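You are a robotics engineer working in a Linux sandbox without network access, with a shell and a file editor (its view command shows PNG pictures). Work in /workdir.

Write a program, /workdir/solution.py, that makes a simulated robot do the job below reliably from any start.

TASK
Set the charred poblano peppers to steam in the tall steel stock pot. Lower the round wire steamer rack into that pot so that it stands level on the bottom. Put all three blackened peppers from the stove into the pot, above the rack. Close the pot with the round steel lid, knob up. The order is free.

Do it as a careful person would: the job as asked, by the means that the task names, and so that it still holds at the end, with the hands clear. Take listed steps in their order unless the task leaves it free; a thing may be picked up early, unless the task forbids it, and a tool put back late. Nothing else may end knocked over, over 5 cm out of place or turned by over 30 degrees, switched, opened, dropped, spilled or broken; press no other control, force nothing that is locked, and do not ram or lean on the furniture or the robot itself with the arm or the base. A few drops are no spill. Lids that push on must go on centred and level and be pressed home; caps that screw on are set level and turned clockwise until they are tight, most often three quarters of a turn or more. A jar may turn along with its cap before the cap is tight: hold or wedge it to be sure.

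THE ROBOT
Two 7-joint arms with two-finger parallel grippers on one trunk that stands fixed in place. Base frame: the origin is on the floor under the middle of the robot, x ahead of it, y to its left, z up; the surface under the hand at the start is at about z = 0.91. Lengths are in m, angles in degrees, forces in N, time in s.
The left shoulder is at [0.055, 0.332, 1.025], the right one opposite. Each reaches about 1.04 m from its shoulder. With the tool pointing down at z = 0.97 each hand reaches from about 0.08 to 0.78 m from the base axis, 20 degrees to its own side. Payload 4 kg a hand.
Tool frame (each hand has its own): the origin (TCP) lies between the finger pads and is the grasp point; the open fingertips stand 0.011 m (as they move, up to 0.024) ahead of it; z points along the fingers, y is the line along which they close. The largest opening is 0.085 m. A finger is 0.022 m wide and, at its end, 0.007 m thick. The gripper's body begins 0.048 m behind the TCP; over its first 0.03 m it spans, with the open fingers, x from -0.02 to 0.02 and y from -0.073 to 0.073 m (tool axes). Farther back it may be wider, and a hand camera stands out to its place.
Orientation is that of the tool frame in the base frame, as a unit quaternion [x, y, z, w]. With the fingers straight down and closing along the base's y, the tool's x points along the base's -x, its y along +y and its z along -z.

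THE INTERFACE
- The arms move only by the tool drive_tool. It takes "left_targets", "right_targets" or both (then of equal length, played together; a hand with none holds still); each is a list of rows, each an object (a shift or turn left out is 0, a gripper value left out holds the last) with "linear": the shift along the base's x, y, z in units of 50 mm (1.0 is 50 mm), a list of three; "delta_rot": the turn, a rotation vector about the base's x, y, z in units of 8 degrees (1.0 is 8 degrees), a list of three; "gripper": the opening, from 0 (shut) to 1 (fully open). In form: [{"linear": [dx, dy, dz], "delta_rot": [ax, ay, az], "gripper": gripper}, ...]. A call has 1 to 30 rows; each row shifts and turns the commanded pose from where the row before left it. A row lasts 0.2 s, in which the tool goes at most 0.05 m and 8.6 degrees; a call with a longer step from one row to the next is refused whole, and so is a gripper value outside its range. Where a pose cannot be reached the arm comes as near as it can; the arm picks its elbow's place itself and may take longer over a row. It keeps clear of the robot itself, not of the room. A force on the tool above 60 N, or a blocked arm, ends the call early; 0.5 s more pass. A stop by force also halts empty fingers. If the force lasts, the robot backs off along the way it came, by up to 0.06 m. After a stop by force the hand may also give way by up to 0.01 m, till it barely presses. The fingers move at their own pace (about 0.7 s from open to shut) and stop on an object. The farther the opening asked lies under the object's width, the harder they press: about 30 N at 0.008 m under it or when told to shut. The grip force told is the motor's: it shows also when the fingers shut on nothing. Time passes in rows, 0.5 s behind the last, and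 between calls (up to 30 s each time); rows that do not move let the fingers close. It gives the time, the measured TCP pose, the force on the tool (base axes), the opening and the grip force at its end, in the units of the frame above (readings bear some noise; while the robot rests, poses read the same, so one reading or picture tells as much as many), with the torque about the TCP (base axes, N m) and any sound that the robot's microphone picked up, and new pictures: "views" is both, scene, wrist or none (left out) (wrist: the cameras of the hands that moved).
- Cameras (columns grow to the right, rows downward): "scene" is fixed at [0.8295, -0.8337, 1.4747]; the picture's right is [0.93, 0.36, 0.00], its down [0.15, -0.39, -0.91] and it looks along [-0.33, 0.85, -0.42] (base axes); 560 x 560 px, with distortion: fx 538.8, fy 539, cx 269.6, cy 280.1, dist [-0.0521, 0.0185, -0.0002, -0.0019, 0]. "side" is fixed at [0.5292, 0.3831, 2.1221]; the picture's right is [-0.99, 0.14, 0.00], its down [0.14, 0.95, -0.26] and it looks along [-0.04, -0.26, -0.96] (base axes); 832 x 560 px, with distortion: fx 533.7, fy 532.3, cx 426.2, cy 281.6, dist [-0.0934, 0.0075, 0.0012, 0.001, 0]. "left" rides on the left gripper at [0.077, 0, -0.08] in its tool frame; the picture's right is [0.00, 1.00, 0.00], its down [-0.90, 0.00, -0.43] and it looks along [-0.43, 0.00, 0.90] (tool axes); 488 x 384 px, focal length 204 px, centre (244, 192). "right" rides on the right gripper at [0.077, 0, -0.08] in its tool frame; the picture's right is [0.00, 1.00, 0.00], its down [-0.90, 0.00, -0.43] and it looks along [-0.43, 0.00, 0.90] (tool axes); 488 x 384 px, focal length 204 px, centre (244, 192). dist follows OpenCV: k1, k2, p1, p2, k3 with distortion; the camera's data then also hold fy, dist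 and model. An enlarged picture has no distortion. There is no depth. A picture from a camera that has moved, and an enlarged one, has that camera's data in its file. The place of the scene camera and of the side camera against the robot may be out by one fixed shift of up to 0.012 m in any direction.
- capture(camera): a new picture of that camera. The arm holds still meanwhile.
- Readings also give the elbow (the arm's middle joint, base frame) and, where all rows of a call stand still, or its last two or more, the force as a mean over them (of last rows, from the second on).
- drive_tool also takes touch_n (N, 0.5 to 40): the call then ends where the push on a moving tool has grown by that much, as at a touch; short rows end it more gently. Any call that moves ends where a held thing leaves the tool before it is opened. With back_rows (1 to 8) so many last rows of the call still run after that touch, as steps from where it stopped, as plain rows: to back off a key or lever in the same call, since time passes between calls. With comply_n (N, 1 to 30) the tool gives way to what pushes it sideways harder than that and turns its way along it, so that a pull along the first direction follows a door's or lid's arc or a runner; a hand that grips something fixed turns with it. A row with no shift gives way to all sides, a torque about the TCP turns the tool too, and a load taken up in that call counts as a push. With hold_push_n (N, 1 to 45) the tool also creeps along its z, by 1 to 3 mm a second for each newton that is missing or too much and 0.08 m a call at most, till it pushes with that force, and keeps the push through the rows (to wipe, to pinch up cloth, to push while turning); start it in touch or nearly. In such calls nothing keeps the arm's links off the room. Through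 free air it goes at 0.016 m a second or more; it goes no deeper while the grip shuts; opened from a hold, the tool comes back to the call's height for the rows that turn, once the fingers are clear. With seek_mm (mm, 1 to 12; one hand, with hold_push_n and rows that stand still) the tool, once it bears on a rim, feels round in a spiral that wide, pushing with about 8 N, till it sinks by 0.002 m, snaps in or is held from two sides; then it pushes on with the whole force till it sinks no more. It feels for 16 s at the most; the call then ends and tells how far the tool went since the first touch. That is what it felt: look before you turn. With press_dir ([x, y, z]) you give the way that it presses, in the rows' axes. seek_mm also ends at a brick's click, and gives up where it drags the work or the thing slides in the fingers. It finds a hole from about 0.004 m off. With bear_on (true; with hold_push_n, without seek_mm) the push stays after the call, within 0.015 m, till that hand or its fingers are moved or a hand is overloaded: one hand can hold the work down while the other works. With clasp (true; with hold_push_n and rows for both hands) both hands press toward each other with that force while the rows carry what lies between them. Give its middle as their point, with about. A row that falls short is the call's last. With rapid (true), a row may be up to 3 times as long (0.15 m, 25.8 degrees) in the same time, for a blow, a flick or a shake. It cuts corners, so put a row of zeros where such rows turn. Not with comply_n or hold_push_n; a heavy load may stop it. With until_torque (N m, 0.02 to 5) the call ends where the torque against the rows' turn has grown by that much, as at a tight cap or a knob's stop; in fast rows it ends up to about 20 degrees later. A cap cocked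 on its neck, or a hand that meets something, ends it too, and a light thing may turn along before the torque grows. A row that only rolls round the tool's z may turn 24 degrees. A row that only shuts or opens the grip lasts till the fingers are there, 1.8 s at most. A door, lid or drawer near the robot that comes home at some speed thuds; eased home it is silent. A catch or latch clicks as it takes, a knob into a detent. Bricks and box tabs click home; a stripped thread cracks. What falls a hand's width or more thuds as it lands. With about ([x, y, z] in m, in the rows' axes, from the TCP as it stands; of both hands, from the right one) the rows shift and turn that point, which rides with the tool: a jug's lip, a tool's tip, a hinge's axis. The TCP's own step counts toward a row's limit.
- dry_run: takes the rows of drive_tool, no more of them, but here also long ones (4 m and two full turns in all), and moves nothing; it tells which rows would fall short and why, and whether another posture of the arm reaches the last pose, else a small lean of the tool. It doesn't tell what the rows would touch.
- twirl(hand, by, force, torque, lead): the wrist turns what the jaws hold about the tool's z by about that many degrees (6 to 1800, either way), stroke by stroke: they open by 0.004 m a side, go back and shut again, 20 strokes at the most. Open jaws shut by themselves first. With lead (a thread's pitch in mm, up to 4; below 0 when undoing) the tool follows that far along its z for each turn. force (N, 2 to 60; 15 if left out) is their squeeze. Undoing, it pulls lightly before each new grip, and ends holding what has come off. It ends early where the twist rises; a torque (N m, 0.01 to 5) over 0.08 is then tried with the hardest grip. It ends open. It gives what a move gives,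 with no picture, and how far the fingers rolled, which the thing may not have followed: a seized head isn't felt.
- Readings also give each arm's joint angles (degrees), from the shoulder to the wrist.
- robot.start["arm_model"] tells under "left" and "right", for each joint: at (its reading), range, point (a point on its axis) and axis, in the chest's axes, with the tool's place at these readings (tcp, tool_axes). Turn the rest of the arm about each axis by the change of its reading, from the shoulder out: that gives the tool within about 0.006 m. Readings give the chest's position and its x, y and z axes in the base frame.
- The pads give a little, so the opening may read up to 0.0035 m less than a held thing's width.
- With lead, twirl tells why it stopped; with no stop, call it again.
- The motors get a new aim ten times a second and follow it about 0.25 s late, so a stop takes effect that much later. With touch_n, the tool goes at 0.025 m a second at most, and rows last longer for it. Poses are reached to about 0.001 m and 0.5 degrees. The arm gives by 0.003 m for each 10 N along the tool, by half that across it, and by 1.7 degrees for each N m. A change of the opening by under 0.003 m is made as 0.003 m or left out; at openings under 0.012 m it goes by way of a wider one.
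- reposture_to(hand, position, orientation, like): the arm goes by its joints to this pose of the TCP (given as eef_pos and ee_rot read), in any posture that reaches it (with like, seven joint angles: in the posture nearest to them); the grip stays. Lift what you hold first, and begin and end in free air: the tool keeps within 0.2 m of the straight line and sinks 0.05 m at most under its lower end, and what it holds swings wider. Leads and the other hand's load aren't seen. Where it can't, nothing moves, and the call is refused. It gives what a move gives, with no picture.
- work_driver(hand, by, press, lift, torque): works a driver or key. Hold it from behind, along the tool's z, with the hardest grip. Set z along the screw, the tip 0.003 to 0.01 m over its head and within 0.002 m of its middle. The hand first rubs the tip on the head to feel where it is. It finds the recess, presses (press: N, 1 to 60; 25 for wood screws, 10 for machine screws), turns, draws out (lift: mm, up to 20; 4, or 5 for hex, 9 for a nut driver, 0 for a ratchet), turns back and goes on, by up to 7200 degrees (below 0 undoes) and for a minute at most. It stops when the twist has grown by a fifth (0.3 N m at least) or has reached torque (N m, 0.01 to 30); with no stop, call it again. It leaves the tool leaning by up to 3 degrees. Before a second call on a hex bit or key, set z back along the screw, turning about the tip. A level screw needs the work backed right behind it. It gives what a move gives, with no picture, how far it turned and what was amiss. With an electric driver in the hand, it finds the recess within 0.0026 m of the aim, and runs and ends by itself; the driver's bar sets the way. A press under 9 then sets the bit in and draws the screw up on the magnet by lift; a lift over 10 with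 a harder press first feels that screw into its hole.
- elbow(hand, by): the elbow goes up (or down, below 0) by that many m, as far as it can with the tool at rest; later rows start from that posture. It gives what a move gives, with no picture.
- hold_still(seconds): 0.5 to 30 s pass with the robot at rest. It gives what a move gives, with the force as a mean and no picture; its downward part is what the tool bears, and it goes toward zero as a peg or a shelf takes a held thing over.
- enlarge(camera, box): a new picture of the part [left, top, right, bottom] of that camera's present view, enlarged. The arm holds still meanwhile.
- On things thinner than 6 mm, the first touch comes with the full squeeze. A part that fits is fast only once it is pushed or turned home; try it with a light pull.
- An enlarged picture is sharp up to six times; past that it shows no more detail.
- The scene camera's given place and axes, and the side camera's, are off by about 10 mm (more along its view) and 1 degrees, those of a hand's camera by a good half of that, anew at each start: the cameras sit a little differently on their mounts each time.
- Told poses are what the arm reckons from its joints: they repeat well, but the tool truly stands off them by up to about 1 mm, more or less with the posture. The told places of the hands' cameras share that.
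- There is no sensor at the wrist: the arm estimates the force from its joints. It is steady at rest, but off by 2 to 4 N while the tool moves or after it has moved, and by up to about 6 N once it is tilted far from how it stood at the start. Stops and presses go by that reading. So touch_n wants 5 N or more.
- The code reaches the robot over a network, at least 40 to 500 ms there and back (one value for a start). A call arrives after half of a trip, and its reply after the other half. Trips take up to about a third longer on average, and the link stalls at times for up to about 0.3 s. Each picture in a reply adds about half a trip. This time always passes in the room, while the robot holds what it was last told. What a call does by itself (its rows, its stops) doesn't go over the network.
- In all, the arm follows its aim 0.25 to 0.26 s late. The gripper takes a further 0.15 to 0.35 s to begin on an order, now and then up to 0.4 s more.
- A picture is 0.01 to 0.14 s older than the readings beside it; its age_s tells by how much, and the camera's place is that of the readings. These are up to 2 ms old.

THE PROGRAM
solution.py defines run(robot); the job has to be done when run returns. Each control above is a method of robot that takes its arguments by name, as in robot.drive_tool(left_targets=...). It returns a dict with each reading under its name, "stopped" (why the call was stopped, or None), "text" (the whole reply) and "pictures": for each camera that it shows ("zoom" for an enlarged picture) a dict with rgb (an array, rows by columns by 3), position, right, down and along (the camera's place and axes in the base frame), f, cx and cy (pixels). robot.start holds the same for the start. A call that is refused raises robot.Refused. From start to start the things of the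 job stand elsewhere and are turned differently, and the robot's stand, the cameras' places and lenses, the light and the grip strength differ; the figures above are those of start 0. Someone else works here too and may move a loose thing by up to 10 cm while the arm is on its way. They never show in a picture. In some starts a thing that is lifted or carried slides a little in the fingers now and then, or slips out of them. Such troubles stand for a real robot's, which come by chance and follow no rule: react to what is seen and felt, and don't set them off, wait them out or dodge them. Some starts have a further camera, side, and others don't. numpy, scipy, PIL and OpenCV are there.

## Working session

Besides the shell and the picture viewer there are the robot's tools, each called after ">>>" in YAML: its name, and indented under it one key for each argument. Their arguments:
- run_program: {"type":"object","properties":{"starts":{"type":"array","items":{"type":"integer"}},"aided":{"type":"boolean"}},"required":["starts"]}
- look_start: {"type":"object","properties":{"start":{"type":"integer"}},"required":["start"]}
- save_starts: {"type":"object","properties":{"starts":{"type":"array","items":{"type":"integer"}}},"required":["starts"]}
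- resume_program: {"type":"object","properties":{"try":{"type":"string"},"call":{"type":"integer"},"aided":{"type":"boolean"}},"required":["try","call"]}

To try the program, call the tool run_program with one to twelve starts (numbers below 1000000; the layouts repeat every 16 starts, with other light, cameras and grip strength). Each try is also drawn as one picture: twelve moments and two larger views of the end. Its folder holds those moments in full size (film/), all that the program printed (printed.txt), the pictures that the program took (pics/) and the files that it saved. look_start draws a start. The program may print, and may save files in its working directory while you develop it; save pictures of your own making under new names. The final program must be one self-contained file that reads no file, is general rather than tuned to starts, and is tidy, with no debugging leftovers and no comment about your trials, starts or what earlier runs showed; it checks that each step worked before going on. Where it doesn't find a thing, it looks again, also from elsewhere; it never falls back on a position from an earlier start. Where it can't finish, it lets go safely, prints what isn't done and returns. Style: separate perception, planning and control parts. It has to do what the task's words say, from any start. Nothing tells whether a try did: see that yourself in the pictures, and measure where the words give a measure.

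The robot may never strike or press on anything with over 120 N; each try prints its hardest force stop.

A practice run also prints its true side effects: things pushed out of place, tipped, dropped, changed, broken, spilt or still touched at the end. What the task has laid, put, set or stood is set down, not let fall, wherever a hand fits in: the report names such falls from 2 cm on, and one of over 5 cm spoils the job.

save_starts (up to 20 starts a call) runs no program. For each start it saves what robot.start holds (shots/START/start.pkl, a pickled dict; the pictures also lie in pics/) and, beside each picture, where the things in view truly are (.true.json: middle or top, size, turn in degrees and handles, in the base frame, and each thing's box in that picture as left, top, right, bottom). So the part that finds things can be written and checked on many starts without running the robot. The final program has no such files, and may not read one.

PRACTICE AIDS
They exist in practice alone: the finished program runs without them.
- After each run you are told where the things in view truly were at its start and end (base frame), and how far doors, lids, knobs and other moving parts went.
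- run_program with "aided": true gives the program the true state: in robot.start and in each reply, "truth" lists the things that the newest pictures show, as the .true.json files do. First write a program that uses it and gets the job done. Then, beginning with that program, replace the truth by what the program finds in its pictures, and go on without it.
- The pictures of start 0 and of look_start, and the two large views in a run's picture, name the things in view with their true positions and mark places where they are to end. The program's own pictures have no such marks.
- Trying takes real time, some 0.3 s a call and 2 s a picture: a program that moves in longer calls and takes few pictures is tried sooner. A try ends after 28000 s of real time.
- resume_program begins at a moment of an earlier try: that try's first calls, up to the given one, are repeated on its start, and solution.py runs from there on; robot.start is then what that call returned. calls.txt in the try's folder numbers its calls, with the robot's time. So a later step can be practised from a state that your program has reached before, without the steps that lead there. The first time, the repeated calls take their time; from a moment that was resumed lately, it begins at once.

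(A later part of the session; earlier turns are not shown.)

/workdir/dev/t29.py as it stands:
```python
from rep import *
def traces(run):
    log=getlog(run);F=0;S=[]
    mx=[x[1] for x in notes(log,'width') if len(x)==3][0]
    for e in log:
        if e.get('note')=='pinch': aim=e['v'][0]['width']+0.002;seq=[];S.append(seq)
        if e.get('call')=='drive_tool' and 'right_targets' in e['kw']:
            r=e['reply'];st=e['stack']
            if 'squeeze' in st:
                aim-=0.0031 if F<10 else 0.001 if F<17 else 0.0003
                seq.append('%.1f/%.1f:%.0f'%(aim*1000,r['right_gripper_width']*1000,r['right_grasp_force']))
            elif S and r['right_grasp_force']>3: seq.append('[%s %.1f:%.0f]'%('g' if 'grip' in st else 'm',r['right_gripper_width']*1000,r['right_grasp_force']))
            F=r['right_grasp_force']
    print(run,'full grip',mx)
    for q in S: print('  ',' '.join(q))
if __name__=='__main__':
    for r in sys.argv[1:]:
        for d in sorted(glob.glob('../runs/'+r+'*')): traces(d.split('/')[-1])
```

```bash
cd /workdir/dev; ls ../runs | tail -60; python t29.py 024 022 2>&1 | cut -c1-900
```

```text
016_start33
016_start34
016_start35
016_start36
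016_start37
016_start38
016_start39
016_start40
017_start37
017_start41
017_start42
017_start43
017_start44
017_start46
017_start49
017_start56
018_start36
018_start45
018_start47
018_start48
018_start49
018_start50
018_start51
018_start52
018_start53
018_start54
019_start53
020_start48
020_start53
020_start54
021_start100
021_start101
021_start102
021_start103
021_start104
021_start105
021_start106
021_start107
021_start108
021_start109
021_start110
021_start111
022_start107
023_start112
023_start113
023_start114
023_start115
023_start2004
023_start2005
023_start2006
023_start2007
023_start2008
023_start2009
023_start2010
023_start2011
024_start2010
024_start2011
025_start2010
026_start2011
027_start2010
024_start2010 full grip 42.6
   38.9/40.9:7 35.8/40.0:17 34.8/39.6:20 34.5/39.6:20 34.2/39.6:20 33.9/39.6:20 33.6/39.6:24 33.3/39.6:25 33.0/39.6:24 32.7/39.6:24 32.4/39.6:24 32.1/39.6:24 31.8/38.0:26 [m 38.0:26] [m 38.0:26] [m 38.0:26] [m 38.0:26] [m 38.0:26] [m 38.0:25] [m 38.0:26] [m 38.0:25] [m 38.0:26] [m 38.0:26]
   53.9/54.0:0 50.8/52.0:3 47.7/50.8:9 44.6/49.7:20 44.3/49.7:20 44.0/49.7:20 43.7/49.7:20 43.4/49.1:24 43.1/49.1:24 42.8/49.1:24 42.5/49.7:24 42.2/49.7:24 41.9/49.7:24 41.6/48.8:25 [m 48.8:25] [m 48.8:24] 41.3/48.8:25 [m 48.8:25] [m 48.8:24] 41.0/48.1:25 [m 48.1:25] [m 48.1:26] [m 48.1:25] [m 48.1:25] [m 48.1:25] [m 48.1:25]
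   77.9/77.9:0 74.8/76.3:4 71.7/74.3:12 70.7/74.3:11 69.7/74.0:15 68.7/73.6:19 68.4/73.6:19 68.1/73.6:21 67.8/73.6:21 67.5/73.3:24 67.2/73.3:24 66.9/73.3:24 66.6/73.3:24 66.3/73.3:24 66.0/73.3:24 65.7/72.0:26 [m 72.0:25] [m 72.0:26] [m 72.0:25] [m 72.0:25] [m 72.0:26] [m 72.0:25] [m 72.0:26] [m 72.0:26] [m 72.0:25] [m 71.6:26]
024_start2011 full grip 40.7
   38.9/41.1:9 35.8/40.5:20 35.5/40.5:19 35.2/39.9:23 34.9/39.9:23 34.6/39.9:24 34.3/39.9:23 34.0/39.9:25 [m 39.9:25] 33.7/39.9:25 33.4/39.6:32 [m 39.6:31] [m 39.6:31] [m 39.6:31] [m 39.6:31] [m 39.6:31] [m 39.6:31] [m 39.6:31] [m 39.6:31] [m 39.6:31]
   51.9/52.4:0 48.8/50.0:15 47.8/50.0:12 46.8/50.0:13 45.8/49.6:18 45.5/49.6:18 45.2/49.6:19 44.9/49.6:20 44.6/49.1:23 44.3/49.1:24 44.0/49.1:23 43.7/49.1:23 43.4/49.1:23 43.1/49.1:24 42.8/47.9:24 42.5/47.9:24 42.2/47.9:25 41.9/47.9:24 41.6/47.3:23 41.3/47.3:24 41.0/47.3:24 40.7/47.3:24 40.4/46.4:29 [m 46.4:25] [m 46.4:25] [m 46.4:25] [m 46.4:25] [m 46.4:25] [m 46.4:25] 40.1/46.4:25 [m 46.4:25] [m 46.4:25] [m 46.4:25] [m 46.4:25]
   76.9/77.2:1 73.8/74.5:0 70.7/71.6:5 67.6/70.4:13 66.6/70.0:15 65.6/69.5:18 65.3/69.5:18 65.0/69.5:18 64.7/69.5:18 64.4/69.2:22 64.1/69.2:23 63.8/69.2:22 63.5/69.2:23 63.2/69.2:22 62.9/69.2:22 62.6/69.2:25 [m 69.2:25] [m 69.2:25] [m 69.2:25] [m 69.2:25] [m 68.0:22] [m 68.0:22] 62.3/68.0:22 62.0/68.0:21 61.7/68.0:22 61.4/68.0:25 [m 68.0:25] [m 68.0:25] [m 68.0:25] [m 67.7:25]
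022_start107 full grip 26.9
```

```bash
cd /workdir/runs/023_start2010; ls; sed -n 105,145p calls.txt | cut -c1-260; cd ../023_start2011; sed -n 186,226p calls.txt | cut -c1-260
```

```text
calls.txt
film
film.png
pics
printed.txt
solution.py
105 204.8 s enlarge
106 206.2 s drive_tool
107 206.6 s enlarge
108 212.5 s drive_tool
109 217.5 s drive_tool
110 223.0 s drive_tool
111 223.4 s capture
112 226.4 s drive_tool
113 227.8 s drive_tool
114 229.3 s drive_tool
115 230.8 s drive_tool
116 231.9 s drive_tool
117 232.9 s drive_tool
118 234.0 s drive_tool
119 235.6 s drive_tool
120 236.6 s drive_tool
121 237.7 s drive_tool
122 238.8 s drive_tool
123 239.8 s drive_tool
124 241.0 s drive_tool
125 242.8 s drive_tool
126 243.9 s drive_tool
127 244.9 s drive_tool
128 246.0 s drive_tool
129 247.7 s drive_tool
130 248.8 s drive_tool
131 250.6 s drive_tool
132 251.7 s drive_tool
133 253.3 s drive_tool
134 254.8 s drive_tool
135 256.8 s drive_tool
136 263.7 s drive_tool
137 266.2 s drive_tool
138 272.2 s drive_tool
139 272.6 s capture
140 275.6 s drive_tool
141 282.4 s drive_tool
142 284.3 s drive_tool
143 286.6 s drive_tool
144 289.6 s drive_tool
145 291.2 s drive_tool
186 336.5 s drive_tool
187 342.4 s drive_tool
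188 342.7 s capture
189 345.5 s drive_tool
190 347.0 s drive_tool
191 348.5 s drive_tool
192 349.9 s drive_tool
193 351.8 s drive_tool
194 353.3 s drive_tool
195 354.7 s drive_tool
196 355.6 s drive_tool
197 357.1 s drive_tool
198 358.0 s drive_tool
199 359.0 s drive_tool
200 359.9 s drive_tool
201 360.8 s drive_tool
202 361.7 s drive_tool
203 363.2 s drive_tool
204 364.1 s drive_tool
205 365.1 s drive_tool
206 366.0 s drive_tool
207 367.6 s drive_tool
208 368.6 s drive_tool
209 370.1 s drive_tool
210 371.1 s drive_tool
211 372.5 s drive_tool
212 373.4 s drive_tool
213 374.9 s drive_tool
214 376.7 s drive_tool
215 378.6 s drive_tool
216 385.4 s drive_tool
217 388.1 s drive_tool
218 394.3 s drive_tool
219 394.6 s capture
220 397.0 s drive_tool
221 397.9 s drive_tool
222 399.4 s drive_tool
223 406.1 s drive_tool
224 408.3 s drive_tool
225 410.6 s drive_tool
226 413.9 s drive_tool
```

```bash
cd /workdir/dev; python t29.py 018 020 017 2>&1 | cut -c1-700
```

```text
018_start36 full grip 42.4
   39.9/40.9:13 38.9/41.2:10 37.9/40.9:15 36.9/40.3:20 36.6/40.3:19 36.3/40.3:20 36.0/40.3:20 35.7/40.3:24 35.4/40.3:24 35.1/40.3:24 34.8/40.3:24 34.5/39.6:24 34.2/39.6:24 33.9/39.6:23 33.6/39.6:24 33.3/38.9:31 [m 39.2:27] [m 39.2:26] [m 39.2:26] [m 39.2:26] [m 39.2:27] [m 39.2:26] [m 39.2:27] [m 39.2:27] [m 39.2:27] [m 39.2:27]
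   52.9/53.3:0 49.8/51.1:7 46.7/50.0:14 45.7/49.7:22 45.4/49.7:22 45.1/49.7:22 44.8/49.7:22 44.5/49.7:22 44.2/49.7:23 43.9/49.1:26 [m 49.1:25] 43.6/49.1:25 [m 49.1:25] [m 49.1:26] [m 49.1:26] [m 49.1:26] [m 49.1:26] [m 49.1:26] [m 49.1:25] [m 49.1:25] [m 49.1:25]
   76.9/78.5:4 73.8/76.9:11 72.8/76.0:14 71.8/75.6:19 71.5/75.6:19 71.2/75.6:20 70.9/75.6:20 70.6/75.2:24 70.3/75.2:24 70.0/75.2:24 69.7/75.2:24 69.4/75.2:24 69.1/75.2:24 68.8/74.9:26 [m 74.9:26] [m 74.9:27] [m 74.9:27] [m 74.9:27] [m 74.9:27] [m 74.9:27] [m 74.9:27] [m 74.9:27] [m 74.9:27] [m 74.9:26]
018_start45 full grip 29.3
   40.9/42.2:5 37.8/41.6:12 36.8/41.3:14 35.8/41.3:17 35.5/41.3:16 34.5/41.3:17 33.5/40.6:22 33.2/40.6:23 32.9/40.3:29 [m 40.3:29] [m 40.3:29] [m 40.3:29] [m 40.3:29] [m 40.3:29] [m 40.3:29] [m 40.3:28] [m 40.3:29] [m 40.3:28] [m 40.3:29]
   52.9/53.1:0 49.8/51.2:5 46.7/50.6:11 45.7/49.9:14 44.7/49.9:17 44.4/49.9:17 43.4/49.9:17 43.1/49.9:17 42.1/49.3:27 [m 49.3:27] [m 49.3:27] [m 49.3:27] [m 49.3:27] [m 49.3:27] [m 49.3:27] [m 49.3:27] [m 49.3:27] [m 49.3:27] [m 49.3:27]
   73.9/74.2:0 70.8/73.0:5 67.7/71.7:11 66.7/71.0:14 65.7/70.7:17 65.4/70.7:16 64.4/70.7:17 64.1/70.7:17 63.1/70.1:27 [m 70.4:20] 62.8/70.4:19 62.5/70.1:28 [m 70.1:27] [m 70.1:28] [m 70.1:27] [m 70.1:27] [m 70.1:27] [m 70.1:28] [m 70.1:27] [m 70.1:28] [m 70.1:27]
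018_start47 full grip 31.7
   41.9/42.7:1 38.8/41.5:8 35.7/40.8:16 34.7/40.3:18 34.4/40.3:19 34.1/40.3:18 33.8/40.3:18 33.5/40.3:18 33.2/40.3:18 32.9/40.3:25 32.6/40.3:24 32.3/40.3:24 32.0/40.3:24 31.7/40.1:31 [m 40.1:31] [m 40.1:30] [m 40.1:30] [m 40.1:30] [m 40.1:30] [m 40.1:30] [m 40.1:30] [m 40.1:30] [m 40.1:30] [m 40.1:30]
   53.9/54.5:1 50.8/52.3:4 47.7/51.1:11 46.7/50.9:14 45.7/50.9:14 44.7/50.4:17 44.4/50.4:17 43.4/50.4:18 43.1/50.4:18 42.8/49.9:20 42.5/49.9:19 42.2/49.9:25 41.9/49.9:24 41.6/49.9:24 41.3/49.9:24 41.0/49.7:30 [m 49.2:29] [m 49.2:29] [m 49.2:29] [m 49.2:30] [m 49.2:29] [m 49.2:28] [m 49.2:29] [m 49.2:29] [m 49.2:29] [m 48.7:28]
   72.9/72.7:0 69.8/71.3:4 66.7/70.1:10 63.6/69.1:16 62.6/68.9:18 62.3/68.9:18 62.0/68.9:19 61.7/68.9:18 61.4/68.9:20 61.1/68.9:19 60.8/68.4:24 60.5/68.4:24 60.2/68.4:24 59.9/68.4:24 59.6/67.9:30 [m 67.9:30] [m 67.9:29] [m 67.9:30] [m 67.9:30] [m 67.9:30] [m 67.9:30] [m 67.9:30] [m 67.9:30] [m 67.9:30] [m 67.9:30]
018_start48 full grip 25.9
   42.9/43.5:1 39.8/41.5:5 36.7/40.9:10 33.6/40.3:15 32.6/40.0:20 32.3/40.0:19 32.0/40.0:19 31.7/40.0:19 31.4/40.0:25 [m 40.0:25] 31.1/40.0:25 30.8/40.0:24 [m 40.0:25] [m 40.0:25] [m 40.0:25] [m 39.7:24] [m 39.7:24] 30.5/39.7:24 [m 39.7:24] [m 39.7:24] [m 39.7:25] [m 39.7:24]
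   52.9/53.1:0 49.8/51.9:3 46.7/50.8:8 43.6/50.5:14 42.6/49.9:16 41.6/49.6:20 41.3/49.6:19 41.0/49.6:19 40.7/49.6:19 40.4/49.6:25 [m 49.3:24] 40.1/49.3:24 [m 49.3:25] [m 49.3:24] [m 49.3:25] [m 49.3:24] [m 49.3:25] [m 49.3:24] [m 49.3:24] [m 49.3:24] [m 49.3:24]
   77.9/78.3:1 74.8/76.8:4 71.7/75.7:9 68.6/74.8:15 67.6/74.8:14 66.6/74.5:19 66.3/74.5:19 66.0/74.5:19 65.7/74.5:19 65.4/73.7:24 65.1/73.7:24 64.8/73.7:24 64.5/73.7:24 [m 73.7:24] [m 73.7:24] [m 72.5:21] [m 71.9:15] 63.5/71.6:19 63.2/71.6:19 62.9/71.6:19 62.6/71.6:19 62.3/71.3:24 62.0/71.3:25 [m 69.9:16] [m 69.9:17] 61.0/69.6:24 60.7/69.6:24 60.4/69.6:24 [m 69.6:24] [m 69.6:24] [m 69.6:24] [m 69.6:24]
018_start49 full grip 37.0
   40.9/39.6:29 40.6/41.7:2 37.5/40.5:12 36.5/39.9:17 35.5/39.6:22 35.2/39.6:22 34.9/39.6:22 34.6/39.6:22 34.3/39.6:22 34.0/39.6:22 33.7/39.3:29 [m 39.3:28] [m 39.3:28] [m 39.3:29] [m 39.3:28] [m 39.3:28] [m 39.3:28] [m 39.3:29] [m 39.3:28] [m 39.3:28] [m 39.3:28]
   52.9/53.2:0 49.8/50.3:26 49.5/54.1:1 46.4/50.0:18 46.1/50.0:18 45.8/50.0:18 45.5/50.0:17 45.2/49.6:21 44.9/49.6:22 44.6/49.6:22 44.3/49.6:21 44.0/49.6:22 43.7/49.6:22 43.4/49.1:28 [m 49.1:28] [m 49.1:28] [m 49.1:28] [m 49.1:28] [m 49.1:28] [m 49.1:28] [m 49.1:28] [m 49.1:28] [m 49.1:28] [m 49.1:28] [m 49.1:27]
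   75.9/76.0:0 72.8/73.6:2 69.7/69.5:30 69.4/71.2:6 66.3/70.0:16 65.3/69.5:20 65.0/69.5:21 64.7/69.5:21 64.4/69.5:20 64.1/69.5:23 63.8/69.5:23 63.5/69.5:24 63.2/69.5:24 62.9/68.9:24 62.6/68.9:24 62.3/68.3:28 [m 68.3:29] [m 68.3:28] [m 68.3:29] [m 68.3:28] [m 68.3:28] [m 68.3:29] [m 68.3:28] [m 68.3:28] [m 68.3:29] [m 68.3:28]
018_start50 full grip 33.5
   41.9/42.9:2 38.8/41.6:8 35.7/40.9:17 34.7/40.9:20 34.4/40.9:20 34.1/40.9:19 33.8/40.9:20 33.5/40.9:19 33.2/40.9:19 32.9/40.3:26 [m 40.9:21] 32.6/40.9:21 32.3/40.3:26 [m 40.3:26] [m 40.3:26] [m 40.3:26] [m 40.3:26] [m 40.3:26] [m 40.3:26] [m 40.3:26] [m 40.3:26] [m 40.3:26]
   54.9/55.1:0 51.8/53.5:3 48.7/52.1:10 47.7/52.1:11 46.7/51.2:15 45.7/51.2:14 44.7/50.8:19 44.4/50.8:19 44.1/50.8:19 43.8/50.8:19 43.5/50.8:18 43.2/50.8:18 42.9/50.8:21 42.6/50.8:21 42.3/50.8:21 42.0/50.8:21 41.7/50.5:26 [m 50.5:26] [m 50.5:26] [m 50.5:25] [m 50.5:25] [m 50.5:25] [m 50.5:25] [m 50.5:25] [m 50.5:25] [m 50.5:26] [m 49.5:24]
   71.9/72.3:0 68.8/70.9:4 65.7/69.3:10 64.7/69.3:13 63.7/68.6:15 62.7/68.3:19 62.4/68.3:19 62.1/68.3:19 61.8/68.3:19 61.5/68.3:19 61.2/68.3:19 60.9/68.3:18 60.6/68.3:19 60.3/68.0:22 60.0/68.0:21 59.7/68.0:20 59.4/68.0:21 59.1/68.0:25 [m 67.7:25] 58.8/67.7:26 [m 67.7:25] [m 67.7:25] [m 67.7:26] [m 67.7:25] [m 67.7:25] [m 67.7:25] [m 67.7:25] [m 67.7:25] [m 67.3:24]
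018_start51 full grip 42.2
   40.9/41.7:4 37.8/41.0:15 36.8/40.6:16 35.8/40.2:23 35.5/40.2:24 35.2/40.2:23 34.9/40.2:24 34.6/40.2:23 34.3/40.2:24 34.0/40.2:24 33.7/40.2:23 33.4/40.2:33 [m 40.2:32] [m 40.2:32] [m 40.2:32] [m 40.2:31] [m 40.2:33] [m 40.2:32] [m 40.2:32] [m 40.2:32] [m 40.2:32] [m 40.2:32]
   53.9/54.2:0 50.8/53.8:0 47.7/50.3:11 46.7/49.9:16 45.7/49.5:19 45.4/49.5:20 45.1/49.5:19 44.8/49.5:19 44.5/49.5:24 44.2/49.5:24 43.9/49.5:24 43.6/49.5:24 43.3/49.5:23 43.0/49.5:23 42.7/49.1:25 [m 48.8:25] [m 48.8:25] [m 48.8:25] [m 48.8:25] [m 48.8:25] [m 48.8:25] [m 48.8:26] [m 48.8:25] [m 48.8:25] [m 48.8:25] [m 48.8:25]
   76.9/77.2:0 73.8/74.5:0 70.7/69.4:32 70.4/72.2:2 67.3/71.0:17 66.3/71.0:16 65.3/69.8:22 65.0/69.8:23 64.7/69.8:22 64.4/69.8:23 64.1/69.8:23 63.8/69.8:22 63.5/69.8:26 [m 69.8:26] [m 69.8:26] [m 69.4:26] [m 69.4:26] [m 69.4:26] [m 69.4:26] [m 69.4:25] [m 69.4:25] [m 69.4:26] [m 69.4:25]
018_start52 full grip 25.3
   [g 42.1:10] 41.0/42.4:4 37.9/41.6:12 36.9/41.3:12 35.9/41.3:15 34.9/41.3:16 33.9/40.8:20 33.6/40.8:20 33.3/40.5:24 33.0/40.5:25 [m 40.5:25] 32.7/40.5:25 [m 40.5:24] 32.4/40.5:25 32.1/40.5:25 [m 40.5:25] [m 40.5:25] 31.8/40.5:25 [m 40.0:23] [m 40.0:24] 31.5/40.0:23 31.2/40.0:24 30.9/40.0:24 [m 40.0:22] [m 40.0:23] [m 40.0:23] [m 40.0:23]
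   52.9/53.2:0 49.8/51.6:4 46.7/50.5:12 45.7/50.5:12 44.7/50.5:14 43.7/50.0:16 42.7/49.7:24 42.4/49.7:24 42.1/49.7:24 41.8/49.7:24 41.5/49.7:24 41.2/49.7:24 40.9/49.7:24 40.6/49.7:24 [m 49.7:24] [m 49.7:24] [m 49.7:24] [m 49.7:24] [m 49.7:23] [m 49.7:24] [m 49.7:24] [m 49.7:24] [m 49.7:23] [m 49.1:24]
   71.9/72.4:0 68.8/70.7:5 65.7/69.1:11 64.7/69.1:12 63.7/68.9:14 62.7/68.9:15 61.7/68.3:19 61.4/68.3:20 61.1/68.3:19 60.8/68.3:19 60.5/68.0:24 60.2/68.0:25 59.9/68.0:24 59.6/68.0:25 59.3/68.0:24 59.0/68.0:24 58.7/68.0:24 [m 68.0:24] [m 68.0:24] [m 68.0:24] [m 68.0:25] [m 68.0:24] [m 68.0:24] [m 68.0:24] [m 68.0:24] [m 68.0:24] [m 68.0:24]
018_start53 full grip 35.1
   39.9/42.0:6 36.8/41.2:13 35.8/40.9:16 34.8/40.9:20 34.5/40.9:20 34.2/40.9:20 33.9/40.9:20 33.6/40.9:20 33.3/40.9:19 33.0/40.9:20 32.7/40.9:20 32.4/40.5:26 [m 40.5:26] [m 40.5:27] [m 40.5:26] [m 40.5:27] [m 40.5:26] [m 40.5:26] [m 40.5:26] [m 40.5:26] [m 40.5:27] [m 40.5:26]
   54.9/55.3:0 51.8/52.8:1 48.7/51.1:7 45.6/50.3:14 44.6/50.0:19 44.3/50.0:19 44.0/50.0:19 43.7/50.0:19 43.4/50.0:18 43.1/50.0:19 42.8/50.0:19 42.5/50.0:19 42.2/50.0:21 41.9/50.0:22 41.6/50.0:21 41.3/50.0:22 41.0/49.6:26 [m 49.6:26] [m 49.6:27] [m 49.6:26] [m 49.6:27] [m 49.6:26] [m 49.6:27] [m 49.6:26] [m 49.6:26] [m 49.6:26] [m 49.6:26]
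   77.9/78.5:0 74.8/76.4:5 71.7/75.6:9 68.6/74.9:16 67.6/74.5:20 67.3/74.5:19 67.0/74.5:19 66.7/74.5:20 66.4/74.5:20 66.1/74.5:19 65.8/73.5:26 [m 73.9:22] 65.5/73.9:22 65.2/73.5:27 [m 73.5:26] [m 73.5:26] [m 73.5:27] [m 73.5:27] [m 73.5:27] [m 73.5:27] [m 73.5:26] [m 73.5:27] [m 73.5:26]
018_start54 full grip 23.9
   38.9/41.6:8 35.8/41.3:13 34.8/41.3:13 33.8/40.9:18 33.5/40.9:17 33.2/40.9:18 32.9/40.9:18 32.6/40.9:23 32.3/40.9:23 32.0/40.9:23 31.7/40.9:23 [m 40.9:23] [m 40.9:23] [m 40.9:23] [m 40.9:23] [m 40.3:23] [m 40.3:23] 31.4/40.3:22 31.1/40.3:23 [m 40.3:22] [m 40.3:23] [m 40.3:23] [m 40.3:23]
   51.9/52.5:0 48.8/50.8:3 45.7/50.2:9 42.6/49.2:14 41.6/48.8:18 41.3/48.8:18 41.0/48.8:18 40.7/48.8:18 40.4/48.8:23 40.1/48.8:23 39.8/48.8:23 39.5/48.8:22 [m 48.8:23] [m 48.8:23] [m 48.8:23] [m 48.8:23] [m 47.5:21] [m 47.5:20] 39.2/47.5:21 38.9/47.5:21 38.6/47.5:20 38.3/47.5:20 [m 47.5:21] [m 47.5:21] [m 47.5:20] [m 47.2:20]
   75.9/76.9:2 72.8/75.6:6 69.7/74.2:11 68.7/73.9:13 67.7/73.9:14 66.7/73.6:15 65.7/72.9:22 65.4/72.9:22 65.1/72.9:22 64.8/72.9:22 64.5/72.9:21 64.2/72.9:22 63.9/72.9:22 63.6/72.9:22 [m 72.9:22] [m 72.9:21] [m 72.9:22] [m 72.9:22] [m 72.9:22] [m 72.9:21] [m 72.9:22] [m 72.9:22] [m 72.9:21] [m 72.9:21]
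020_start48 full grip 25.8
020_start53 full grip 34.7
020_start54 full grip 23.9
017_start37 full grip 23.3
   39.9/42.0:5 36.8/41.1:11 35.8/41.1:14 34.8/41.1:14 33.8/40.8:17 33.5/40.8:18 33.2/40.8:19 32.9/40.8:18 32.6/40.8:23 32.3/40.8:23 32.0/40.8:23 31.7/40.8:22 [m 40.5:23] 31.4/40.5:22 [m 40.5:23] [m 40.5:22] [m 40.5:22] [m 40.5:23] [m 40.5:23] [m 40.5:22] [m 40.5:23] [m 40.5:22] [m 40.5:23]
   51.9/52.4:0 48.8/51.2:5 45.7/50.0:11 44.7/50.0:12 43.7/50.0:13 42.7/50.0:13 41.7/49.6:18 41.4/49.6:18 41.1/49.6:18 40.8/49.6:17 40.5/49.1:23 40.2/49.1:22 39.9/49.1:22 [m 49.1:23] [m 49.1:23] [m 48.8:22] [m 48.8:21] 39.6/48.8:22 [m 48.8:22] [m 48.8:22] [m 48.8:22] [m 48.8:21] [m 48.8:22] [m 48.8:21]
   75.9/76.3:0 72.8/73.6:1 69.7/72.4:5 66.6/71.2:11 65.6/70.7:14 64.6/70.7:13 63.6/70.7:15 62.6/70.4:18 62.3/70.4:18 62.0/70.4:18 61.7/70.4:18 61.4/70.0:23 61.1/70.0:23 60.8/70.0:23 [m 70.0:22] [m 70.0:22] [m 70.0:22] [m 70.0:22] [m 70.0:22] [m 70.0:22] [m 69.5:22] [m 69.5:22] [m 68.0:18] [m 68.0:19]
017_start41 full grip 42.3
   38.9/41.2:9 35.8/40.3:20 35.5/40.3:21 35.2/40.3:24 34.9/40.3:24 34.6/40.3:24 34.3/40.3:24 34.0/40.3:24 33.7/40.3:24 33.4/39.6:30 [m 39.6:25] [m 39.6:25] 33.1/39.6:25 [m 39.6:25] [m 39.6:25] [m 39.6:25] [m 39.6:25] [m 39.6:25] [m 39.6:24] [m 39.6:25] [m 39.6:24]
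   52.9/53.3:0 49.8/51.7:6 46.7/50.4:14 45.7/50.0:18 45.4/50.0:19 45.1/50.0:20 44.8/50.0:21 44.5/49.7:24 44.2/49.7:24 43.9/49.7:24 43.6/49.7:24 43.3/49.7:23 43.0/49.7:24 42.7/48.4:23 42.4/48.4:24 42.1/48.4:24 41.8/48.4:24 41.5/47.5:24 41.2/47.5:24 40.9/47.5:24 40.6/47.2:24 40.3/46.8:25 [m 46.8:26] [m 46.8:26] [m 46.8:26] [m 46.8:25] [m 46.8:25] [m 46.8:26] [m 46.8:26] [m 46.8:26] [m 46.8:25] [m 46.4:25]
   73.9/74.3:1 70.8/70.0:34 [m 72.7:11]
   77.9/77.9:1 74.8/76.3:6 71.7/74.9:14 70.7/74.9:15 69.7/74.3:18 69.4/74.3:19 69.1/74.0:23 68.8/74.0:22 68.5/74.0:23 68.2/74.0:22 67.9/74.0:23 67.6/74.0:23 67.3/74.0:25 67.0/74.0:25 66.7/73.6:27 [m 73.6:26] [m 73.6:26] [m 73.6:27] [m 73.6:26] [m 73.6:26] [m 73.6:27] [m 73.6:26] [m 73.6:26] [m 73.6:26] [m 73.6:27]
017_start42 full grip 24.1
   41.9/42.8:3 38.8/41.7:9 35.7/41.2:14 34.7/40.9:15 33.7/40.3:23 33.4/40.3:24 33.1/40.3:23 32.8/40.3:23 32.5/40.3:23 32.2/40.3:23 31.9/40.3:23 31.6/40.3:23 31.3/40.3:23 31.0/40.3:24 [m 40.3:23] [m 40.3:23] [m 40.3:23] [m 40.3:23] [m 40.3:24] [m 40.3:23] [m 40.3:24] [m 40.3:23] [m 40.3:23] [m 40.3:23]
   51.9/52.4:1 48.8/51.2:6 45.7/50.4:12 44.7/50.1:14 43.7/50.1:14 42.7/49.6:23 42.4/49.6:23 42.1/49.6:23 41.8/49.6:23 41.5/49.6:23 41.2/49.6:22 40.9/49.6:23 40.6/49.6:23 40.3/49.6:23 [m 49.6:22] [m 49.6:23] [m 49.6:23] [m 49.6:23] [m 49.6:22] [m 49.6:23] [m 49.6:22] [m 49.6:23] [m 49.6:22] [m 49.6:22]
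   76.9/77.3:0 73.8/75.3:4 70.7/74.5:9 67.6/73.6:14 66.6/73.1:16 65.6/72.8:23 65.3/72.8:22 65.0/72.8:23 64.7/72.8:22 64.4/72.5:22 64.1/72.5:23 63.8/72.5:23 63.5/72.5:23 63.2/72.5:23 [m 72.5:22] [m 72.5:22] [m 72.5:22] [m 72.5:22] [m 72.5:22] [m 72.5:22] [m 72.5:22] [m 72.5:22] [m 72.5:22] [m 72.5:21]
017_start43 full grip 21.3
   41.9/42.4:0 38.8/41.6:6 35.7/40.8:12 34.7/40.8:12 33.7/40.8:13 32.7/40.5:17 31.7/40.5:21 31.4/40.5:21 [m 40.5:21] [m 40.5:21] [m 40.5:21] [m 40.5:21] [m 40.5:21] [m 40.5:21] [m 40.5:21] [m 40.5:21] [m 40.5:21] [m 40.5:21]
   50.9/52.4:2 47.8/50.8:7 44.7/50.5:12 43.7/50.5:12 42.7/50.0:13 41.7/50.0:17 40.7/49.7:21 40.4/49.7:21 [m 49.7:21] [m 49.7:21] [m 49.7:21] [m 49.7:21] [m 49.7:21] [m 49.7:21] [m 49.7:21] [m 49.7:21] [m 49.7:21] [m 49.7:21]
   75.9/76.7:1 72.8/75.6:5 69.7/74.5:10 66.6/74.0:13 65.6/73.7:17 64.6/73.2:21 64.3/73.2:20 64.0/72.9:21 63.7/72.9:21 [m 72.9:20] [m 72.9:20] [m 72.9:21] [m 72.9:20] [m 72.9:20] [m 72.9:20] [m 72.9:20] [m 72.9:20] [m 71.6:14] [m 69.1:12]
017_start44 full grip 39.0
   42.9/43.5:1 39.8/41.6:8 36.7/40.7:18 36.4/40.7:18 36.1/40.7:18 35.8/40.7:18 35.5/40.5:22 35.2/40.5:22 34.9/40.5:22 34.6/40.5:22 34.3/40.5:22 34.0/40.5:22 33.7/40.5:24 33.4/40.5:24 33.1/40.5:30 [m 40.5:30] [m 40.5:30] [m 40.5:29] [m 40.5:29] [m 40.5:30] [m 40.5:30] [m 40.5:30] [m 40.5:30] [m 40.5:30] [m 40.5:30]
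   53.9/54.7:1 50.8/52.4:5 47.7/51.2:13 46.7/50.4:17 45.7/50.4:17 44.7/50.4:21 44.4/50.4:21 44.1/50.4:21 43.8/50.4:21 43.5/50.4:21 43.2/50.4:22 42.9/50.0:29 [m 50.0:24] 42.6/50.0:24 42.3/49.6:30 [m 49.6:30] [m 49.6:29] [m 49.6:30] [m 49.6:29] [m 49.6:29] [m 49.6:29] [m 49.6:30] [m 49.6:28] [m 49.1:29]
   75.9/76.4:0 72.8/73.6:1 69.7/72.4:7 66.6/70.8:16 65.6/70.4:18 65.3/70.4:18 65.0/70.0:22 64.7/70.0:21 64.4/70.0:21 64.1/70.0:21 63.8/70.0:21 63.5/70.0:22 63.2/70.0:22 62.9/70.0:21 62.6/69.6:29 [m 69.6:28] [m 69.6:28] [m 69.6:24] [m 69.6:24] 62.3/69.6:25 62.0/69.6:29 [m 69.6:30] [m 69.6:29] [m 69.6:29] [m 69.6:29] [m 69.6:29] [m 69.2:29]
017_start46 full grip 35.7
   40.9/41.0:11 39.9/41.4:7 36.8/41.0:18 36.5/41.0:17 36.2/40.7:21 35.9/40.7:21 35.6/40.7:21 35.3/40.7:20 35.0/40.7:21 34.7/40.7:22 34.4/40.3:28 [m 40.3:27] [m 40.3:27] [m 40.3:22] [m 40.3:22] 34.1/40.3:22 33.8/39.9:27 [m 39.9:27] [m 39.9:27] [m 39.9:27] [m 39.9:27] [m 39.9:27] [m 39.9:28]
   51.9/52.4:1 48.8/51.3:7 45.7/50.2:16 44.7/49.8:20 44.4/49.8:20 44.1/49.8:20 43.8/49.8:20 43.5/49.8:22 43.2/49.8:22 42.9/49.0:27 [m 49.0:27] [m 49.0:28] [m 49.0:27] [m 49.0:27] [m 49.0:27] [m 49.0:27] [m 49.0:28] [m 49.0:27] [m 49.0:27] [m 49.0:27]
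   77.9/78.3:1 74.8/75.6:0 71.7/74.9:14 70.7/74.5:16 69.7/74.1:20 69.4/74.1:20 69.1/74.1:19 68.8/74.1:20 68.5/74.1:20 68.2/74.1:20 67.9/74.1:22 67.6/74.1:22 67.3/73.7:27 [m 73.7:27] [m 73.7:26] [m 73.7:27] [m 73.7:27] [m 73.3:26] [m 73.3:27] [m 71.8:22] [m 71.8:22] [m 71.8:22]
017_start49 full grip 37.0
   41.9/40.5:26
   51.9/52.4:1 48.8/48.8:33 [m 51.7:10] [m 50.8:6] [m 50.3:4]
   40.9/39.6:28
   41.9/43.2:2 38.8/41.7:12 37.8/41.1:14 36.8/40.8:20 36.5/40.8:20 36.2/40.8:20 35.9/40.8:20 35.6/40.8:20 35.3/40.8:20 35.0/40.8:23 34.7/40.8:23 34.4/40.5:28 [m 40.5:28] [m 40.5:28] [m 40.5:24] [m 40.5:23] 34.1/40.5:24 33.8/39.9:29 [m 39.9:29] [m 39.9:28] [m 39.9:28] [m 39.9:29] [m 39.9:28] [m 39.9:29]
   52.9/53.2:0 49.8/51.2:6 46.7/50.0:16 45.7/50.0:18 45.4/50.0:18 45.1/49.6:22 44.8/49.6:21 44.5/49.6:22 44.2/49.6:21 43.9/49.6:23 43.6/49.6:23 43.3/49.1:29 [m 49.1:29] [m 49.1:29] [m 49.1:29] [m 49.1:29] [m 49.1:28] [m 49.1:29] [m 49.1:29] [m 49.1:29] [m 49.1:28] [m 49.1:28]
   77.9/78.4:1 74.8/77.5:8 71.7/74.8:17 71.4/75.1:14 70.4/74.5:19 70.1/74.5:20 69.8/74.5:22 69.5/74.5:21 69.2/74.5:22 68.9/74.5:21 68.6/74.5:22 68.3/74.5:21 68.0/73.6:28 [m 74.0:24] 67.7/74.0:24 67.4/72.8:24 67.1/72.8:24 66.8/72.8:24 66.5/72.8:24 66.2/72.1:24 65.9/72.1:24 65.6/71.6:28 [m 71.6:28] [m 71.6:29] [m 71.6:29] [m 71.6:28] [m 71.6:28] [m 71.6:28] [m 71.6:28] [m 71.6:29] [m 71.6:29]
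017_start56 full grip 29.6
   41.9/42.9:2 38.8/42.0:9 35.7/41.2:15 34.7/41.2:17 34.4/41.2:17 34.1/41.2:16 33.1/40.9:23 32.8/40.9:22 32.5/40.9:23 32.2/40.9:23 31.9/40.3:29 [m 40.3:28] [m 40.3:28] [m 40.3:28] [m 40.3:28] [m 40.3:28] [m 40.3:28] [m 40.3:28] [m 40.3:28] [m 40.3:28] [m 40.3:28]
   53.9/53.9:0 50.8/52.5:3 47.7/51.3:10 44.6/50.5:16 43.6/50.5:16 42.6/49.9:22 42.3/49.9:22 42.0/49.9:22 41.7/49.9:22 41.4/49.6:28 [m 49.6:28] [m 49.6:28] [m 49.6:28] [m 49.6:28] [m 49.6:29] [m 49.6:28] [m 49.6:27] [m 49.6:28] [m 49.6:28] [m 49.3:28]
   77.9/78.9:1 74.8/77.1:6 71.7/76.0:11 70.7/75.7:14 69.7/75.1:16 68.7/75.1:16 67.7/74.8:18 67.4/74.8:19 67.1/74.8:18 66.8/74.8:19 66.5/74.8:22 66.2/74.8:22 65.9/73.9:28 [m 73.9:28] [m 73.9:28] [m 73.9:28] [m 73.9:28] [m 73.1:18] [m 73.1:18] 65.6/73.1:18 65.3/72.8:22 65.0/72.8:22 64.7/72.8:22 64.4/72.8:22 64.1/72.5:28 [m 72.5:28] [m 72.5:28] [m 72.5:29] [m 71.9:28]
```

```bash
cd /workdir; cat > dev/probe.py <<'E'
def run(robot):
    print(robot.start['right_gripper_width'], robot.start['right_grasp_force'])
E
cp dev/probe.py solution.py; cat dev/rec.py; cat dev/parts/38_scout.py; cat dev/parts/22_grasp.py
```

```text
import pickle, sys, time, traceback
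np.set_printoptions(precision=4, suppress=True, linewidth=200)
LOG=[]
class Rec:
    def __init__(s, robot):
        s._r=robot; s.start=robot.start; s.Refused=robot.Refused; s.width={'left':0.085,'right':0.085}; s.n=0; s.clock=0
    def __getattr__(s,name):
        f=getattr(s._r,name)
        def call(**kw):
            r=f(**kw); s.n+=1
            for h in s.width:
                s.width[h]=r.get(h+'_gripper_width',s.width[h])
            s.clock=r.get('clock',s.clock)
            fr=sys._getframe(1); st=[]
            while fr and len(st)<8: st.append(fr.f_code.co_name); fr=fr.f_back
            e=dict(n=s.n,call=name,stack=st,clock=s.clock,kw={k:(v if 'targets' not in k else len(v)) for k,v in kw.items()},width=dict(s.width),
                   reply={k:v for k,v in r.items() if k not in('pictures',)})
            if r.get('pictures'):
                p=dict(list(r['pictures'].values())[0]); p['png']=cv2.imencode('.png',p.pop('rgb'))[1]; e['pic']=p
            LOG.append(e)
            return r
        return call
def _plain(v):
    if isinstance(v,(Relief,Contents)): return {k:_plain(x) for k,x in v.__dict__.items()}
    if isinstance(v,Pepper): return {k:x for k,x in v._asdict().items() if k!='relief'}
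    if isinstance(v,Kind): return v.name
    if hasattr(v,'_asdict'): return {k:_plain(x) for k,x in v._asdict().items()}
    if isinstance(v,(list,tuple)): return [_plain(x) for x in v]
    if isinstance(v,View): return None
    if isinstance(v,(np.ndarray,np.generic,int,float,str,bool,type(None))): return v
    return type(v).__name__
def note(tag,*v): LOG.append(dict(note=tag,v=_plain(v)))
_cal=calibrate
def calibrate(views):
    r=_cal(views); note('mount',r[0].copy(),r[1]); return r
_fp=find_peppers
def find_peppers(relief):
    f=_fp(relief); note('wide' if len(relief.height)>250 else 'close',relief,f); return f
_ct=Scout.contents
def _contents(self):
    c=_ct(self); note('contents',c); return c
Scout.contents=_contents
_run=run
def run(robot):
    try: _run(Rec(robot))
    except Exception: print(traceback.format_exc()[-450:])
    finally: pickle.dump(LOG,open('log.pkl','wb'))


# ----------------------------------------------------------------------------------------------------
# Control: looking for things
# ----------------------------------------------------------------------------------------------------

class Scout:
    """Takes the hand cameras to where things are and keeps what they saw."""
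    WORKTOP_AREA = ((0.62, 0.22), (0.32, 0.4))  # its middle and half sides
    SURVEYS = (((0.5, 0.35), (0.75, 0.3), (0.72, 0.03), (0.5, 0.03)),
               ((0.42, 0.12), (0.62, 0.18), (0.85, 0.15), (0.8, 0.45), (0.55, 0.52), (0.6, -0.12)))
    PEPPER_AREAS = ((0.62, -0.31), (0.5, -0.1), (0.75, -0.1), (0.62, -0.55), (0.6, 0.15))
    SURE = 0.3                                  # the agreement from which an outline counts as seen

    def __init__(self, left, right):
        self.left, self.right = left, right
        self.last_seen = {}
        self.survey = []
        self.loose_peppers = []

    @property
    def pot(self):
        return self.last_seen[POT.name]

    def inspect(self, arm, kind, near):
        """A close look for a thing at about the given place."""
        for _ in range(2):
            target = at(near, kind.z)
            arm.travel(arm.reach.viewpoint(target, 1.31 if kind is POT else 1.25))
            seen = find_standing(arm.look(target, kind.radius + 0.03), kind, near, 0.03)
            note('inspect', kind, seen)
            if seen.score > self.SURE and abs(seen.pos[2] - kind.z) < 0.012:
                if kind is POT:
                    arm.mount[2] += seen.pos[2] - kind.z    # the rim's known height corrects the camera's depth
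                    note('mount', arm.mount.copy(), arm.side)
                self.last_seen[kind.name] = seen._replace(pos=at(seen.pos, kind.z))
                return True
            near = find_round([arm.look()], kind, near[:2], 0.13)[0].pos
        return False

    def locate(self, kind):
        """Find a thing: where it was, else in the survey of the worktop, else in new surveys."""
        arm = self.left
        if kind.name in self.last_seen and self.inspect(arm, kind, self.last_seen[kind.name].pos):
            return self.last_seen[kind.name]
        for targets in (None,) + self.SURVEYS:
            if targets:
                self.survey = []
                for target in targets:
                    arm.travel(arm.reach.viewpoint(at(target, 1.0), 1.31))
                    self.survey.append(arm.look())
            guesses = find_round(self.survey, kind, *self.WORKTOP_AREA, 8) if self.survey else []
            if any(self.inspect(arm, kind, guess.pos) for guess in guesses[:2]):
                return self.last_seen[kind.name]
        raise Trouble(f"the {kind.name} was not found")

    def follow_pot(self, view):
        """Take the pot's place from a view past a held thing, where that view is clear enough."""
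        seen = find_round([view], POT, self.pot.pos[:2], 0.12)[0]
        note('pot', seen, self.pot)
        if seen.score > 0.4:
            self.last_seen[POT.name] = seen

    def held(self, view, kind, held):
        """How a thing lies in the left hand now."""
        pose = self.left.pose
        seen = find_tilted([view], kind, held.carried_by(pose))
        note('in hand', seen, held.carried_by(pose))
        if seen.score < self.SURE:
            raise Trouble(f"the {kind.name} is not where it should be in the hand")
        return seen.held_by(pose)

    def rack_is_in(self):
        """Whether the rack's rods are seen level in the pot, as high as its feet hold them."""
        pot = self.locate(POT)
        view = self.left.look(pot.pos, 0.14)
        seen = find_round([view], RACK._replace(z=POT_FLOOR + RACK_HEIGHT), pot.pos[:2], 0.015)[0]
        note('rack in pot', seen, seen.match(view, RACK_RODS))
        return seen.match(view, RACK_RODS) > self.SURE

    def lid_on_pot(self):
        """The lid, if it lies on the pot in any way."""
        self.left.travel(self.left.reach.viewpoint(self.pot.pos, 1.32))
        view = self.left.look(self.pot.pos, 0.15)
        seen = find_tilted([view], LID, find_round([view], LID._replace(z=RIM_Z + 0.003), self.pot.pos[:2], 0.1)[0])
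        knob = seen.match(view, LID_KNOB)
        note('lid on pot', seen, knob, self.pot)
        return seen if min(seen.score, knob) > self.SURE else None

    def contents(self):
        """What the right hand's camera sees in the pot."""
        arm = self.right
        if not self.inspect(arm, POT, self.pot.pos):
            arm.travel(arm.home)
            self.locate(POT)
            self.left.travel(self.left.home)
        return Contents(arm.scan(self.pot.pos, 0.13, 1.31, 0.025), self.pot)

    def _scan_peppers(self, middle, half, camera_z, baseline, step):
        views = self.right.scan(at(middle, 0.97), half - 0.01, camera_z, baseline)
        for view in views:
            view.mask(self.pot.points(np.vstack([ring(POT_OUTER), ring(POT_OUTER, WORKTOP - RIM_Z)])), 0.02)
        return find_peppers(Relief(views, middle, half, np.arange(WORKTOP - 0.015, 1.02, step)))

    def _pepper_leads(self):
        yield self.loose_peppers
        for area in self.PEPPER_AREAS:
            yield self._scan_peppers(area, 0.25, 1.31, 0.05, 0.004)

    def peppers(self):
        """Peppers outside the pot, seen from close by: where some were left, else after a search."""
        for leads in self._pepper_leads():
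            for lead in leads:
                middle = np.mean([other.centre for other in leads
                                  if np.linalg.norm(other.centre - lead.centre) < 0.14], axis=0)
                self.loose_peppers = self._scan_peppers(middle, 0.135, 1.25, 0.035, 0.0025)
                whole = [pepper for pepper in self.loose_peppers if np.linalg.norm(pepper.centre - middle) < 0.08]
                if whole:
                    return whole
        raise Trouble("no further pepper was found")


# ----------------------------------------------------------------------------------------------------
# Planning: pinches and landings
# ----------------------------------------------------------------------------------------------------

# opening is that on the way in, width that of the thing, spread how far to open to let it go.
Grasp = namedtuple("Grasp", "cost pose opening width spread", defaults=[0.012])


def pinches_at(pepper, axis, offset):
    """The pinches across a pepper at an offset along the given axis from its middle."""
    relief = pepper.relief
    along, across = np.arange(-0.011, 0.0111, 0.001), np.arange(-0.08, 0.0801, 0.001)
    middle = pepper.centre + offset * unit(axis)
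    places = middle + along[:, None, None] * unit(axis) + across[:, None] * unit(axis + 90)
    height, own = relief.read(relief.height, places), relief.read(pepper.mask, places) > 0.5
    if not own.any(axis=1).all():
        return
    ridge = np.nanpercentile(np.where(own, height, np.nan), 75, axis=1, keepdims=True)
    top = np.median(ridge)
    ideal = np.clip(top - pepper.level(places[own]).min() + 0.012, 0.031, 0.049)
    for depth in np.arange(ideal, 0.0185, -0.003):
        body = own & (height > ridge - max(depth - 0.015, 0.016))
        right, left = across[body.argmax(axis=1)], across[::-1][body[:, ::-1].argmax(axis=1)]
        width, centre = left.max() - right.min(), (left.max() + right.min()) / 2
        plays = np.arange(0.003, min(0.01, (FULL_OPENING - width) / 2) + 1e-4, 0.001)
        if len(plays) == 0:
            continue
        slopes = np.polyfit(along, np.column_stack([left, right]), 1)[0]
        out = np.abs(across - centre) - width / 2 - plays[:, None, None]
        beside = height - np.interp(out, [0.007, 0.013, 0.014, 0.018], [0, 0.006, 0.02, 0.06])
        in_the_way = np.where(own, out > 0, out > -plays[:, None, None])
        fouled = np.sum(in_the_way * np.clip(beside - (top - depth), 0, 0.015), axis=2).mean(axis=1)
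        costs = (fouled / 0.01 + ((ideal - depth) / 0.006) ** 2 + ((0.01 - plays) / 0.007) ** 2
                 + (offset / 0.016) ** 2 + (centre / 0.015) ** 2
                 + (np.sum(slopes) / 0.4) ** 2 + (np.diff(slopes)[0] / 0.6) ** 2)
        pos = at(middle + centre * unit(axis + 90), top - depth + fingertip_lead(width))
        yield Grasp(costs.min(), Pose(pos, axis), width + 2 * plays[costs.argmin()], width)


def pinches(pepper, failed):
    """The pinches on a pepper, best first. Those like a pose that has failed count as worse."""
    def likeness(pose):
        return sum(np.exp(-np.sum(((pose.pos - other.pos)[:2] / 0.012) ** 2)
                          - (wrap(pose.yaw - other.yaw, 180) / 15) ** 2) for other in failed)

    found = [grasp._replace(cost=grasp.cost + 2 * likeness(grasp.pose))
             for turn in range(-20, 21, 5) for offset in np.arange(-0.045, 0.0451, 0.003)
             for grasp in pinches_at(pepper, pepper.axis + turn, offset)]
    return sorted(found, key=lambda grasp: grasp.cost)
```

>>> resume_program:
  try: "023_start2011"
  call: 197

```text
start 2011: the program ran to its end; ended at 357 s after 0 calls; force stops 0; side effects: grate left is still touched; chile is still touched; picture: runs/028_start2011/film.png
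truly, at the start (base frame, m): steamer rack middle [0.83, 0.27, 0.931], turned -90.0 degrees; tamale pot top [0.494, 0.052, 0.917], turned 87.0 degrees; charred poblano pepper middle [0.651, -0.247, 0.968], turned 70.0 degrees; tamale pot middle [0.494, 0.052, 1.008], turned 87.0 degrees; charred poblano pepper middle [0.713, -0.215, 0.964], turned 73.0 degrees; charred poblano pepper middle [0.685, -0.334, 0.972], turned -144.0 degrees; tamale pot lid middle [0.499, 0.411, 0.942], turned -15.0 degrees; left rear burner knob middle [0.414, -0.255, 0.832], turned to 128.0 degrees (shut 0.0, open 170.0); oven dial middle [0.414, -0.45, 0.832], turned to 0.0 degrees (shut 0.0, open 270.0); burner cap middle [0.65, -0.275, 0.93], turned -90.0 degrees; left front burner knob middle [0.414, -0.145, 0.832], turned to 128.0 degrees (shut 0.0, open 170.0); right rear burner knob middle [0.414, -0.645, 0.832], turned to 128.0 degrees (shut 0.0, open 170.0); burner grate middle [0.765, -0.275, 0.93], turned -90.0 degrees; burner cap middle [0.65, -0.625, 0.93], turned -90.0 degrees
truly, at the end (base frame, m): steamer rack middle [0.494, 0.051, 0.936], turned -33.0 degrees; tamale pot top [0.494, 0.052, 0.917], turned 87.0 degrees; charred poblano pepper middle [0.495, 0.01, 0.973], turned 76.0 degrees; tamale pot middle [0.494, 0.052, 1.008], turned 87.0 degrees; charred poblano pepper middle [0.713, -0.214, 0.964], turned 73.0 degrees; charred poblano pepper middle [0.685, -0.334, 0.972], turned -144.0 degrees; tamale pot lid middle [0.499, 0.411, 0.942], turned -15.0 degrees; burner grate middle [0.765, -0.275, 0.93], turned -90.0 degrees; burner cap middle [0.65, -0.275, 0.93], turned -90.0 degrees; burner cap middle [0.88, -0.275, 0.93], turned -90.0 degrees; spoon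 rest middle [0.803, -0.458, 0.924], turned -1.0 degrees; left rear burner knob middle [0.414, -0.255, 0.832], turned to 128.0 degrees (shut 0.0, open 170.0); oven dial middle [0.414, -0.45, 0.832], turned to 0.0 degrees (shut 0.0, open 270.0); burner grate middle [0.765, -0.625, 0.93], turned -90.0 degrees; burner cap middle [0.65, -0.625, 0.93], turned -90.0 degrees; burner cap middle [0.88, -0.625, 0.93], turned -90.0 degrees
truly, parts that move: left rear burner knob turns from 0 (shut) to 170 (open) degrees: 128 at the start, 128 to 128 on the way, 128 at the end; oven dial turns from 0 (shut) to 270 (open) degrees: 0 at the start, 0 to 0 on the way, 0 at the end; left front burner knob turns from 0 (shut) to 170 (open) degrees: 128 at the start, 128 to 128 on the way, 128 at the end; right rear burner knob turns from 0 (shut) to 170 (open) degrees: 128 at the start, 128 to 128 on the way, 128 at the end
0.0496 22.7
```

>>> resume_program:
  try: "023_start2011"
  call: 215

```text
start 2011: the program ran to its end; ended at 379 s after 0 calls; force stops 0; side effects: chile is still touched; picture: runs/029_start2011/film.png
truly, at the start (base frame, m): steamer rack middle [0.83, 0.27, 0.931], turned -90.0 degrees; tamale pot top [0.494, 0.052, 0.917], turned 87.0 degrees; charred poblano pepper middle [0.651, -0.247, 0.968], turned 70.0 degrees; tamale pot middle [0.494, 0.052, 1.008], turned 87.0 degrees; charred poblano pepper middle [0.713, -0.215, 0.964], turned 73.0 degrees; charred poblano pepper middle [0.685, -0.334, 0.972], turned -144.0 degrees; tamale pot lid middle [0.499, 0.411, 0.942], turned -15.0 degrees; left rear burner knob middle [0.414, -0.255, 0.832], turned to 128.0 degrees (shut 0.0, open 170.0); oven dial middle [0.414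, -0.45, 0.832], turned to 0.0 degrees (shut 0.0, open 270.0); burner cap middle [0.65, -0.275, 0.93], turned -90.0 degrees; left front burner knob middle [0.414, -0.145, 0.832], turned to 128.0 degrees (shut 0.0, open 170.0); right rear burner knob middle [0.414, -0.645, 0.832], turned to 128.0 degrees (shut 0.0, open 170.0); burner grate middle [0.765, -0.275, 0.93], turned -90.0 degrees; burner cap middle [0.65, -0.625, 0.93], turned -90.0 degrees
truly, at the end (base frame, m): steamer rack middle [0.494, 0.051, 0.936], turned -33.0 degrees; charred poblano pepper middle [0.495, 0.01, 0.973], turned 76.0 degrees; tamale pot middle [0.494, 0.052, 1.008], turned 87.0 degrees; charred poblano pepper middle [0.713, -0.213, 0.998], turned 72.0 degrees; charred poblano pepper middle [0.685, -0.334, 0.972], turned -144.0 degrees; tamale pot lid middle [0.499, 0.411, 0.942], turned -15.0 degrees; burner grate middle [0.765, -0.275, 0.93], turned -90.0 degrees; burner cap middle [0.65, -0.275, 0.93], turned -90.0 degrees; burner cap middle [0.88, -0.275, 0.93], turned -90.0 degrees; spoon rest middle [0.803, -0.458, 0.924], turned -1.0 degrees; oven dial middle [0.414, -0.45, 0.832], turned to 0.0 degrees (shut 0.0, open 270.0); burner grate middle [0.765, -0.625, 0.93], turned -90.0 degrees; burner cap middle [0.65, -0.625, 0.93], turned -90.0 degrees; burner cap middle [0.88, -0.625, 0.93], turned -90.0 degrees; masa harina bowl middle [1.05, 0.065, 0.946], turned -90.0 degrees
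truly, parts that move: left rear burner knob turns from 0 (shut) to 170 (open) degrees: 128 at the start, 128 to 128 on the way, 128 at the end; oven dial turns from 0 (shut) to 270 (open) degrees: 0 at the start, 0 to 0 on the way, 0 at the end; left front burner knob turns from 0 (shut) to 170 (open) degrees: 128 at the start, 128 to 128 on the way, 128 at the end; right rear burner knob turns from 0 (shut) to 170 (open) degrees: 128 at the start, 128 to 128 on the way, 128 at the end
0.0464 25.2
```

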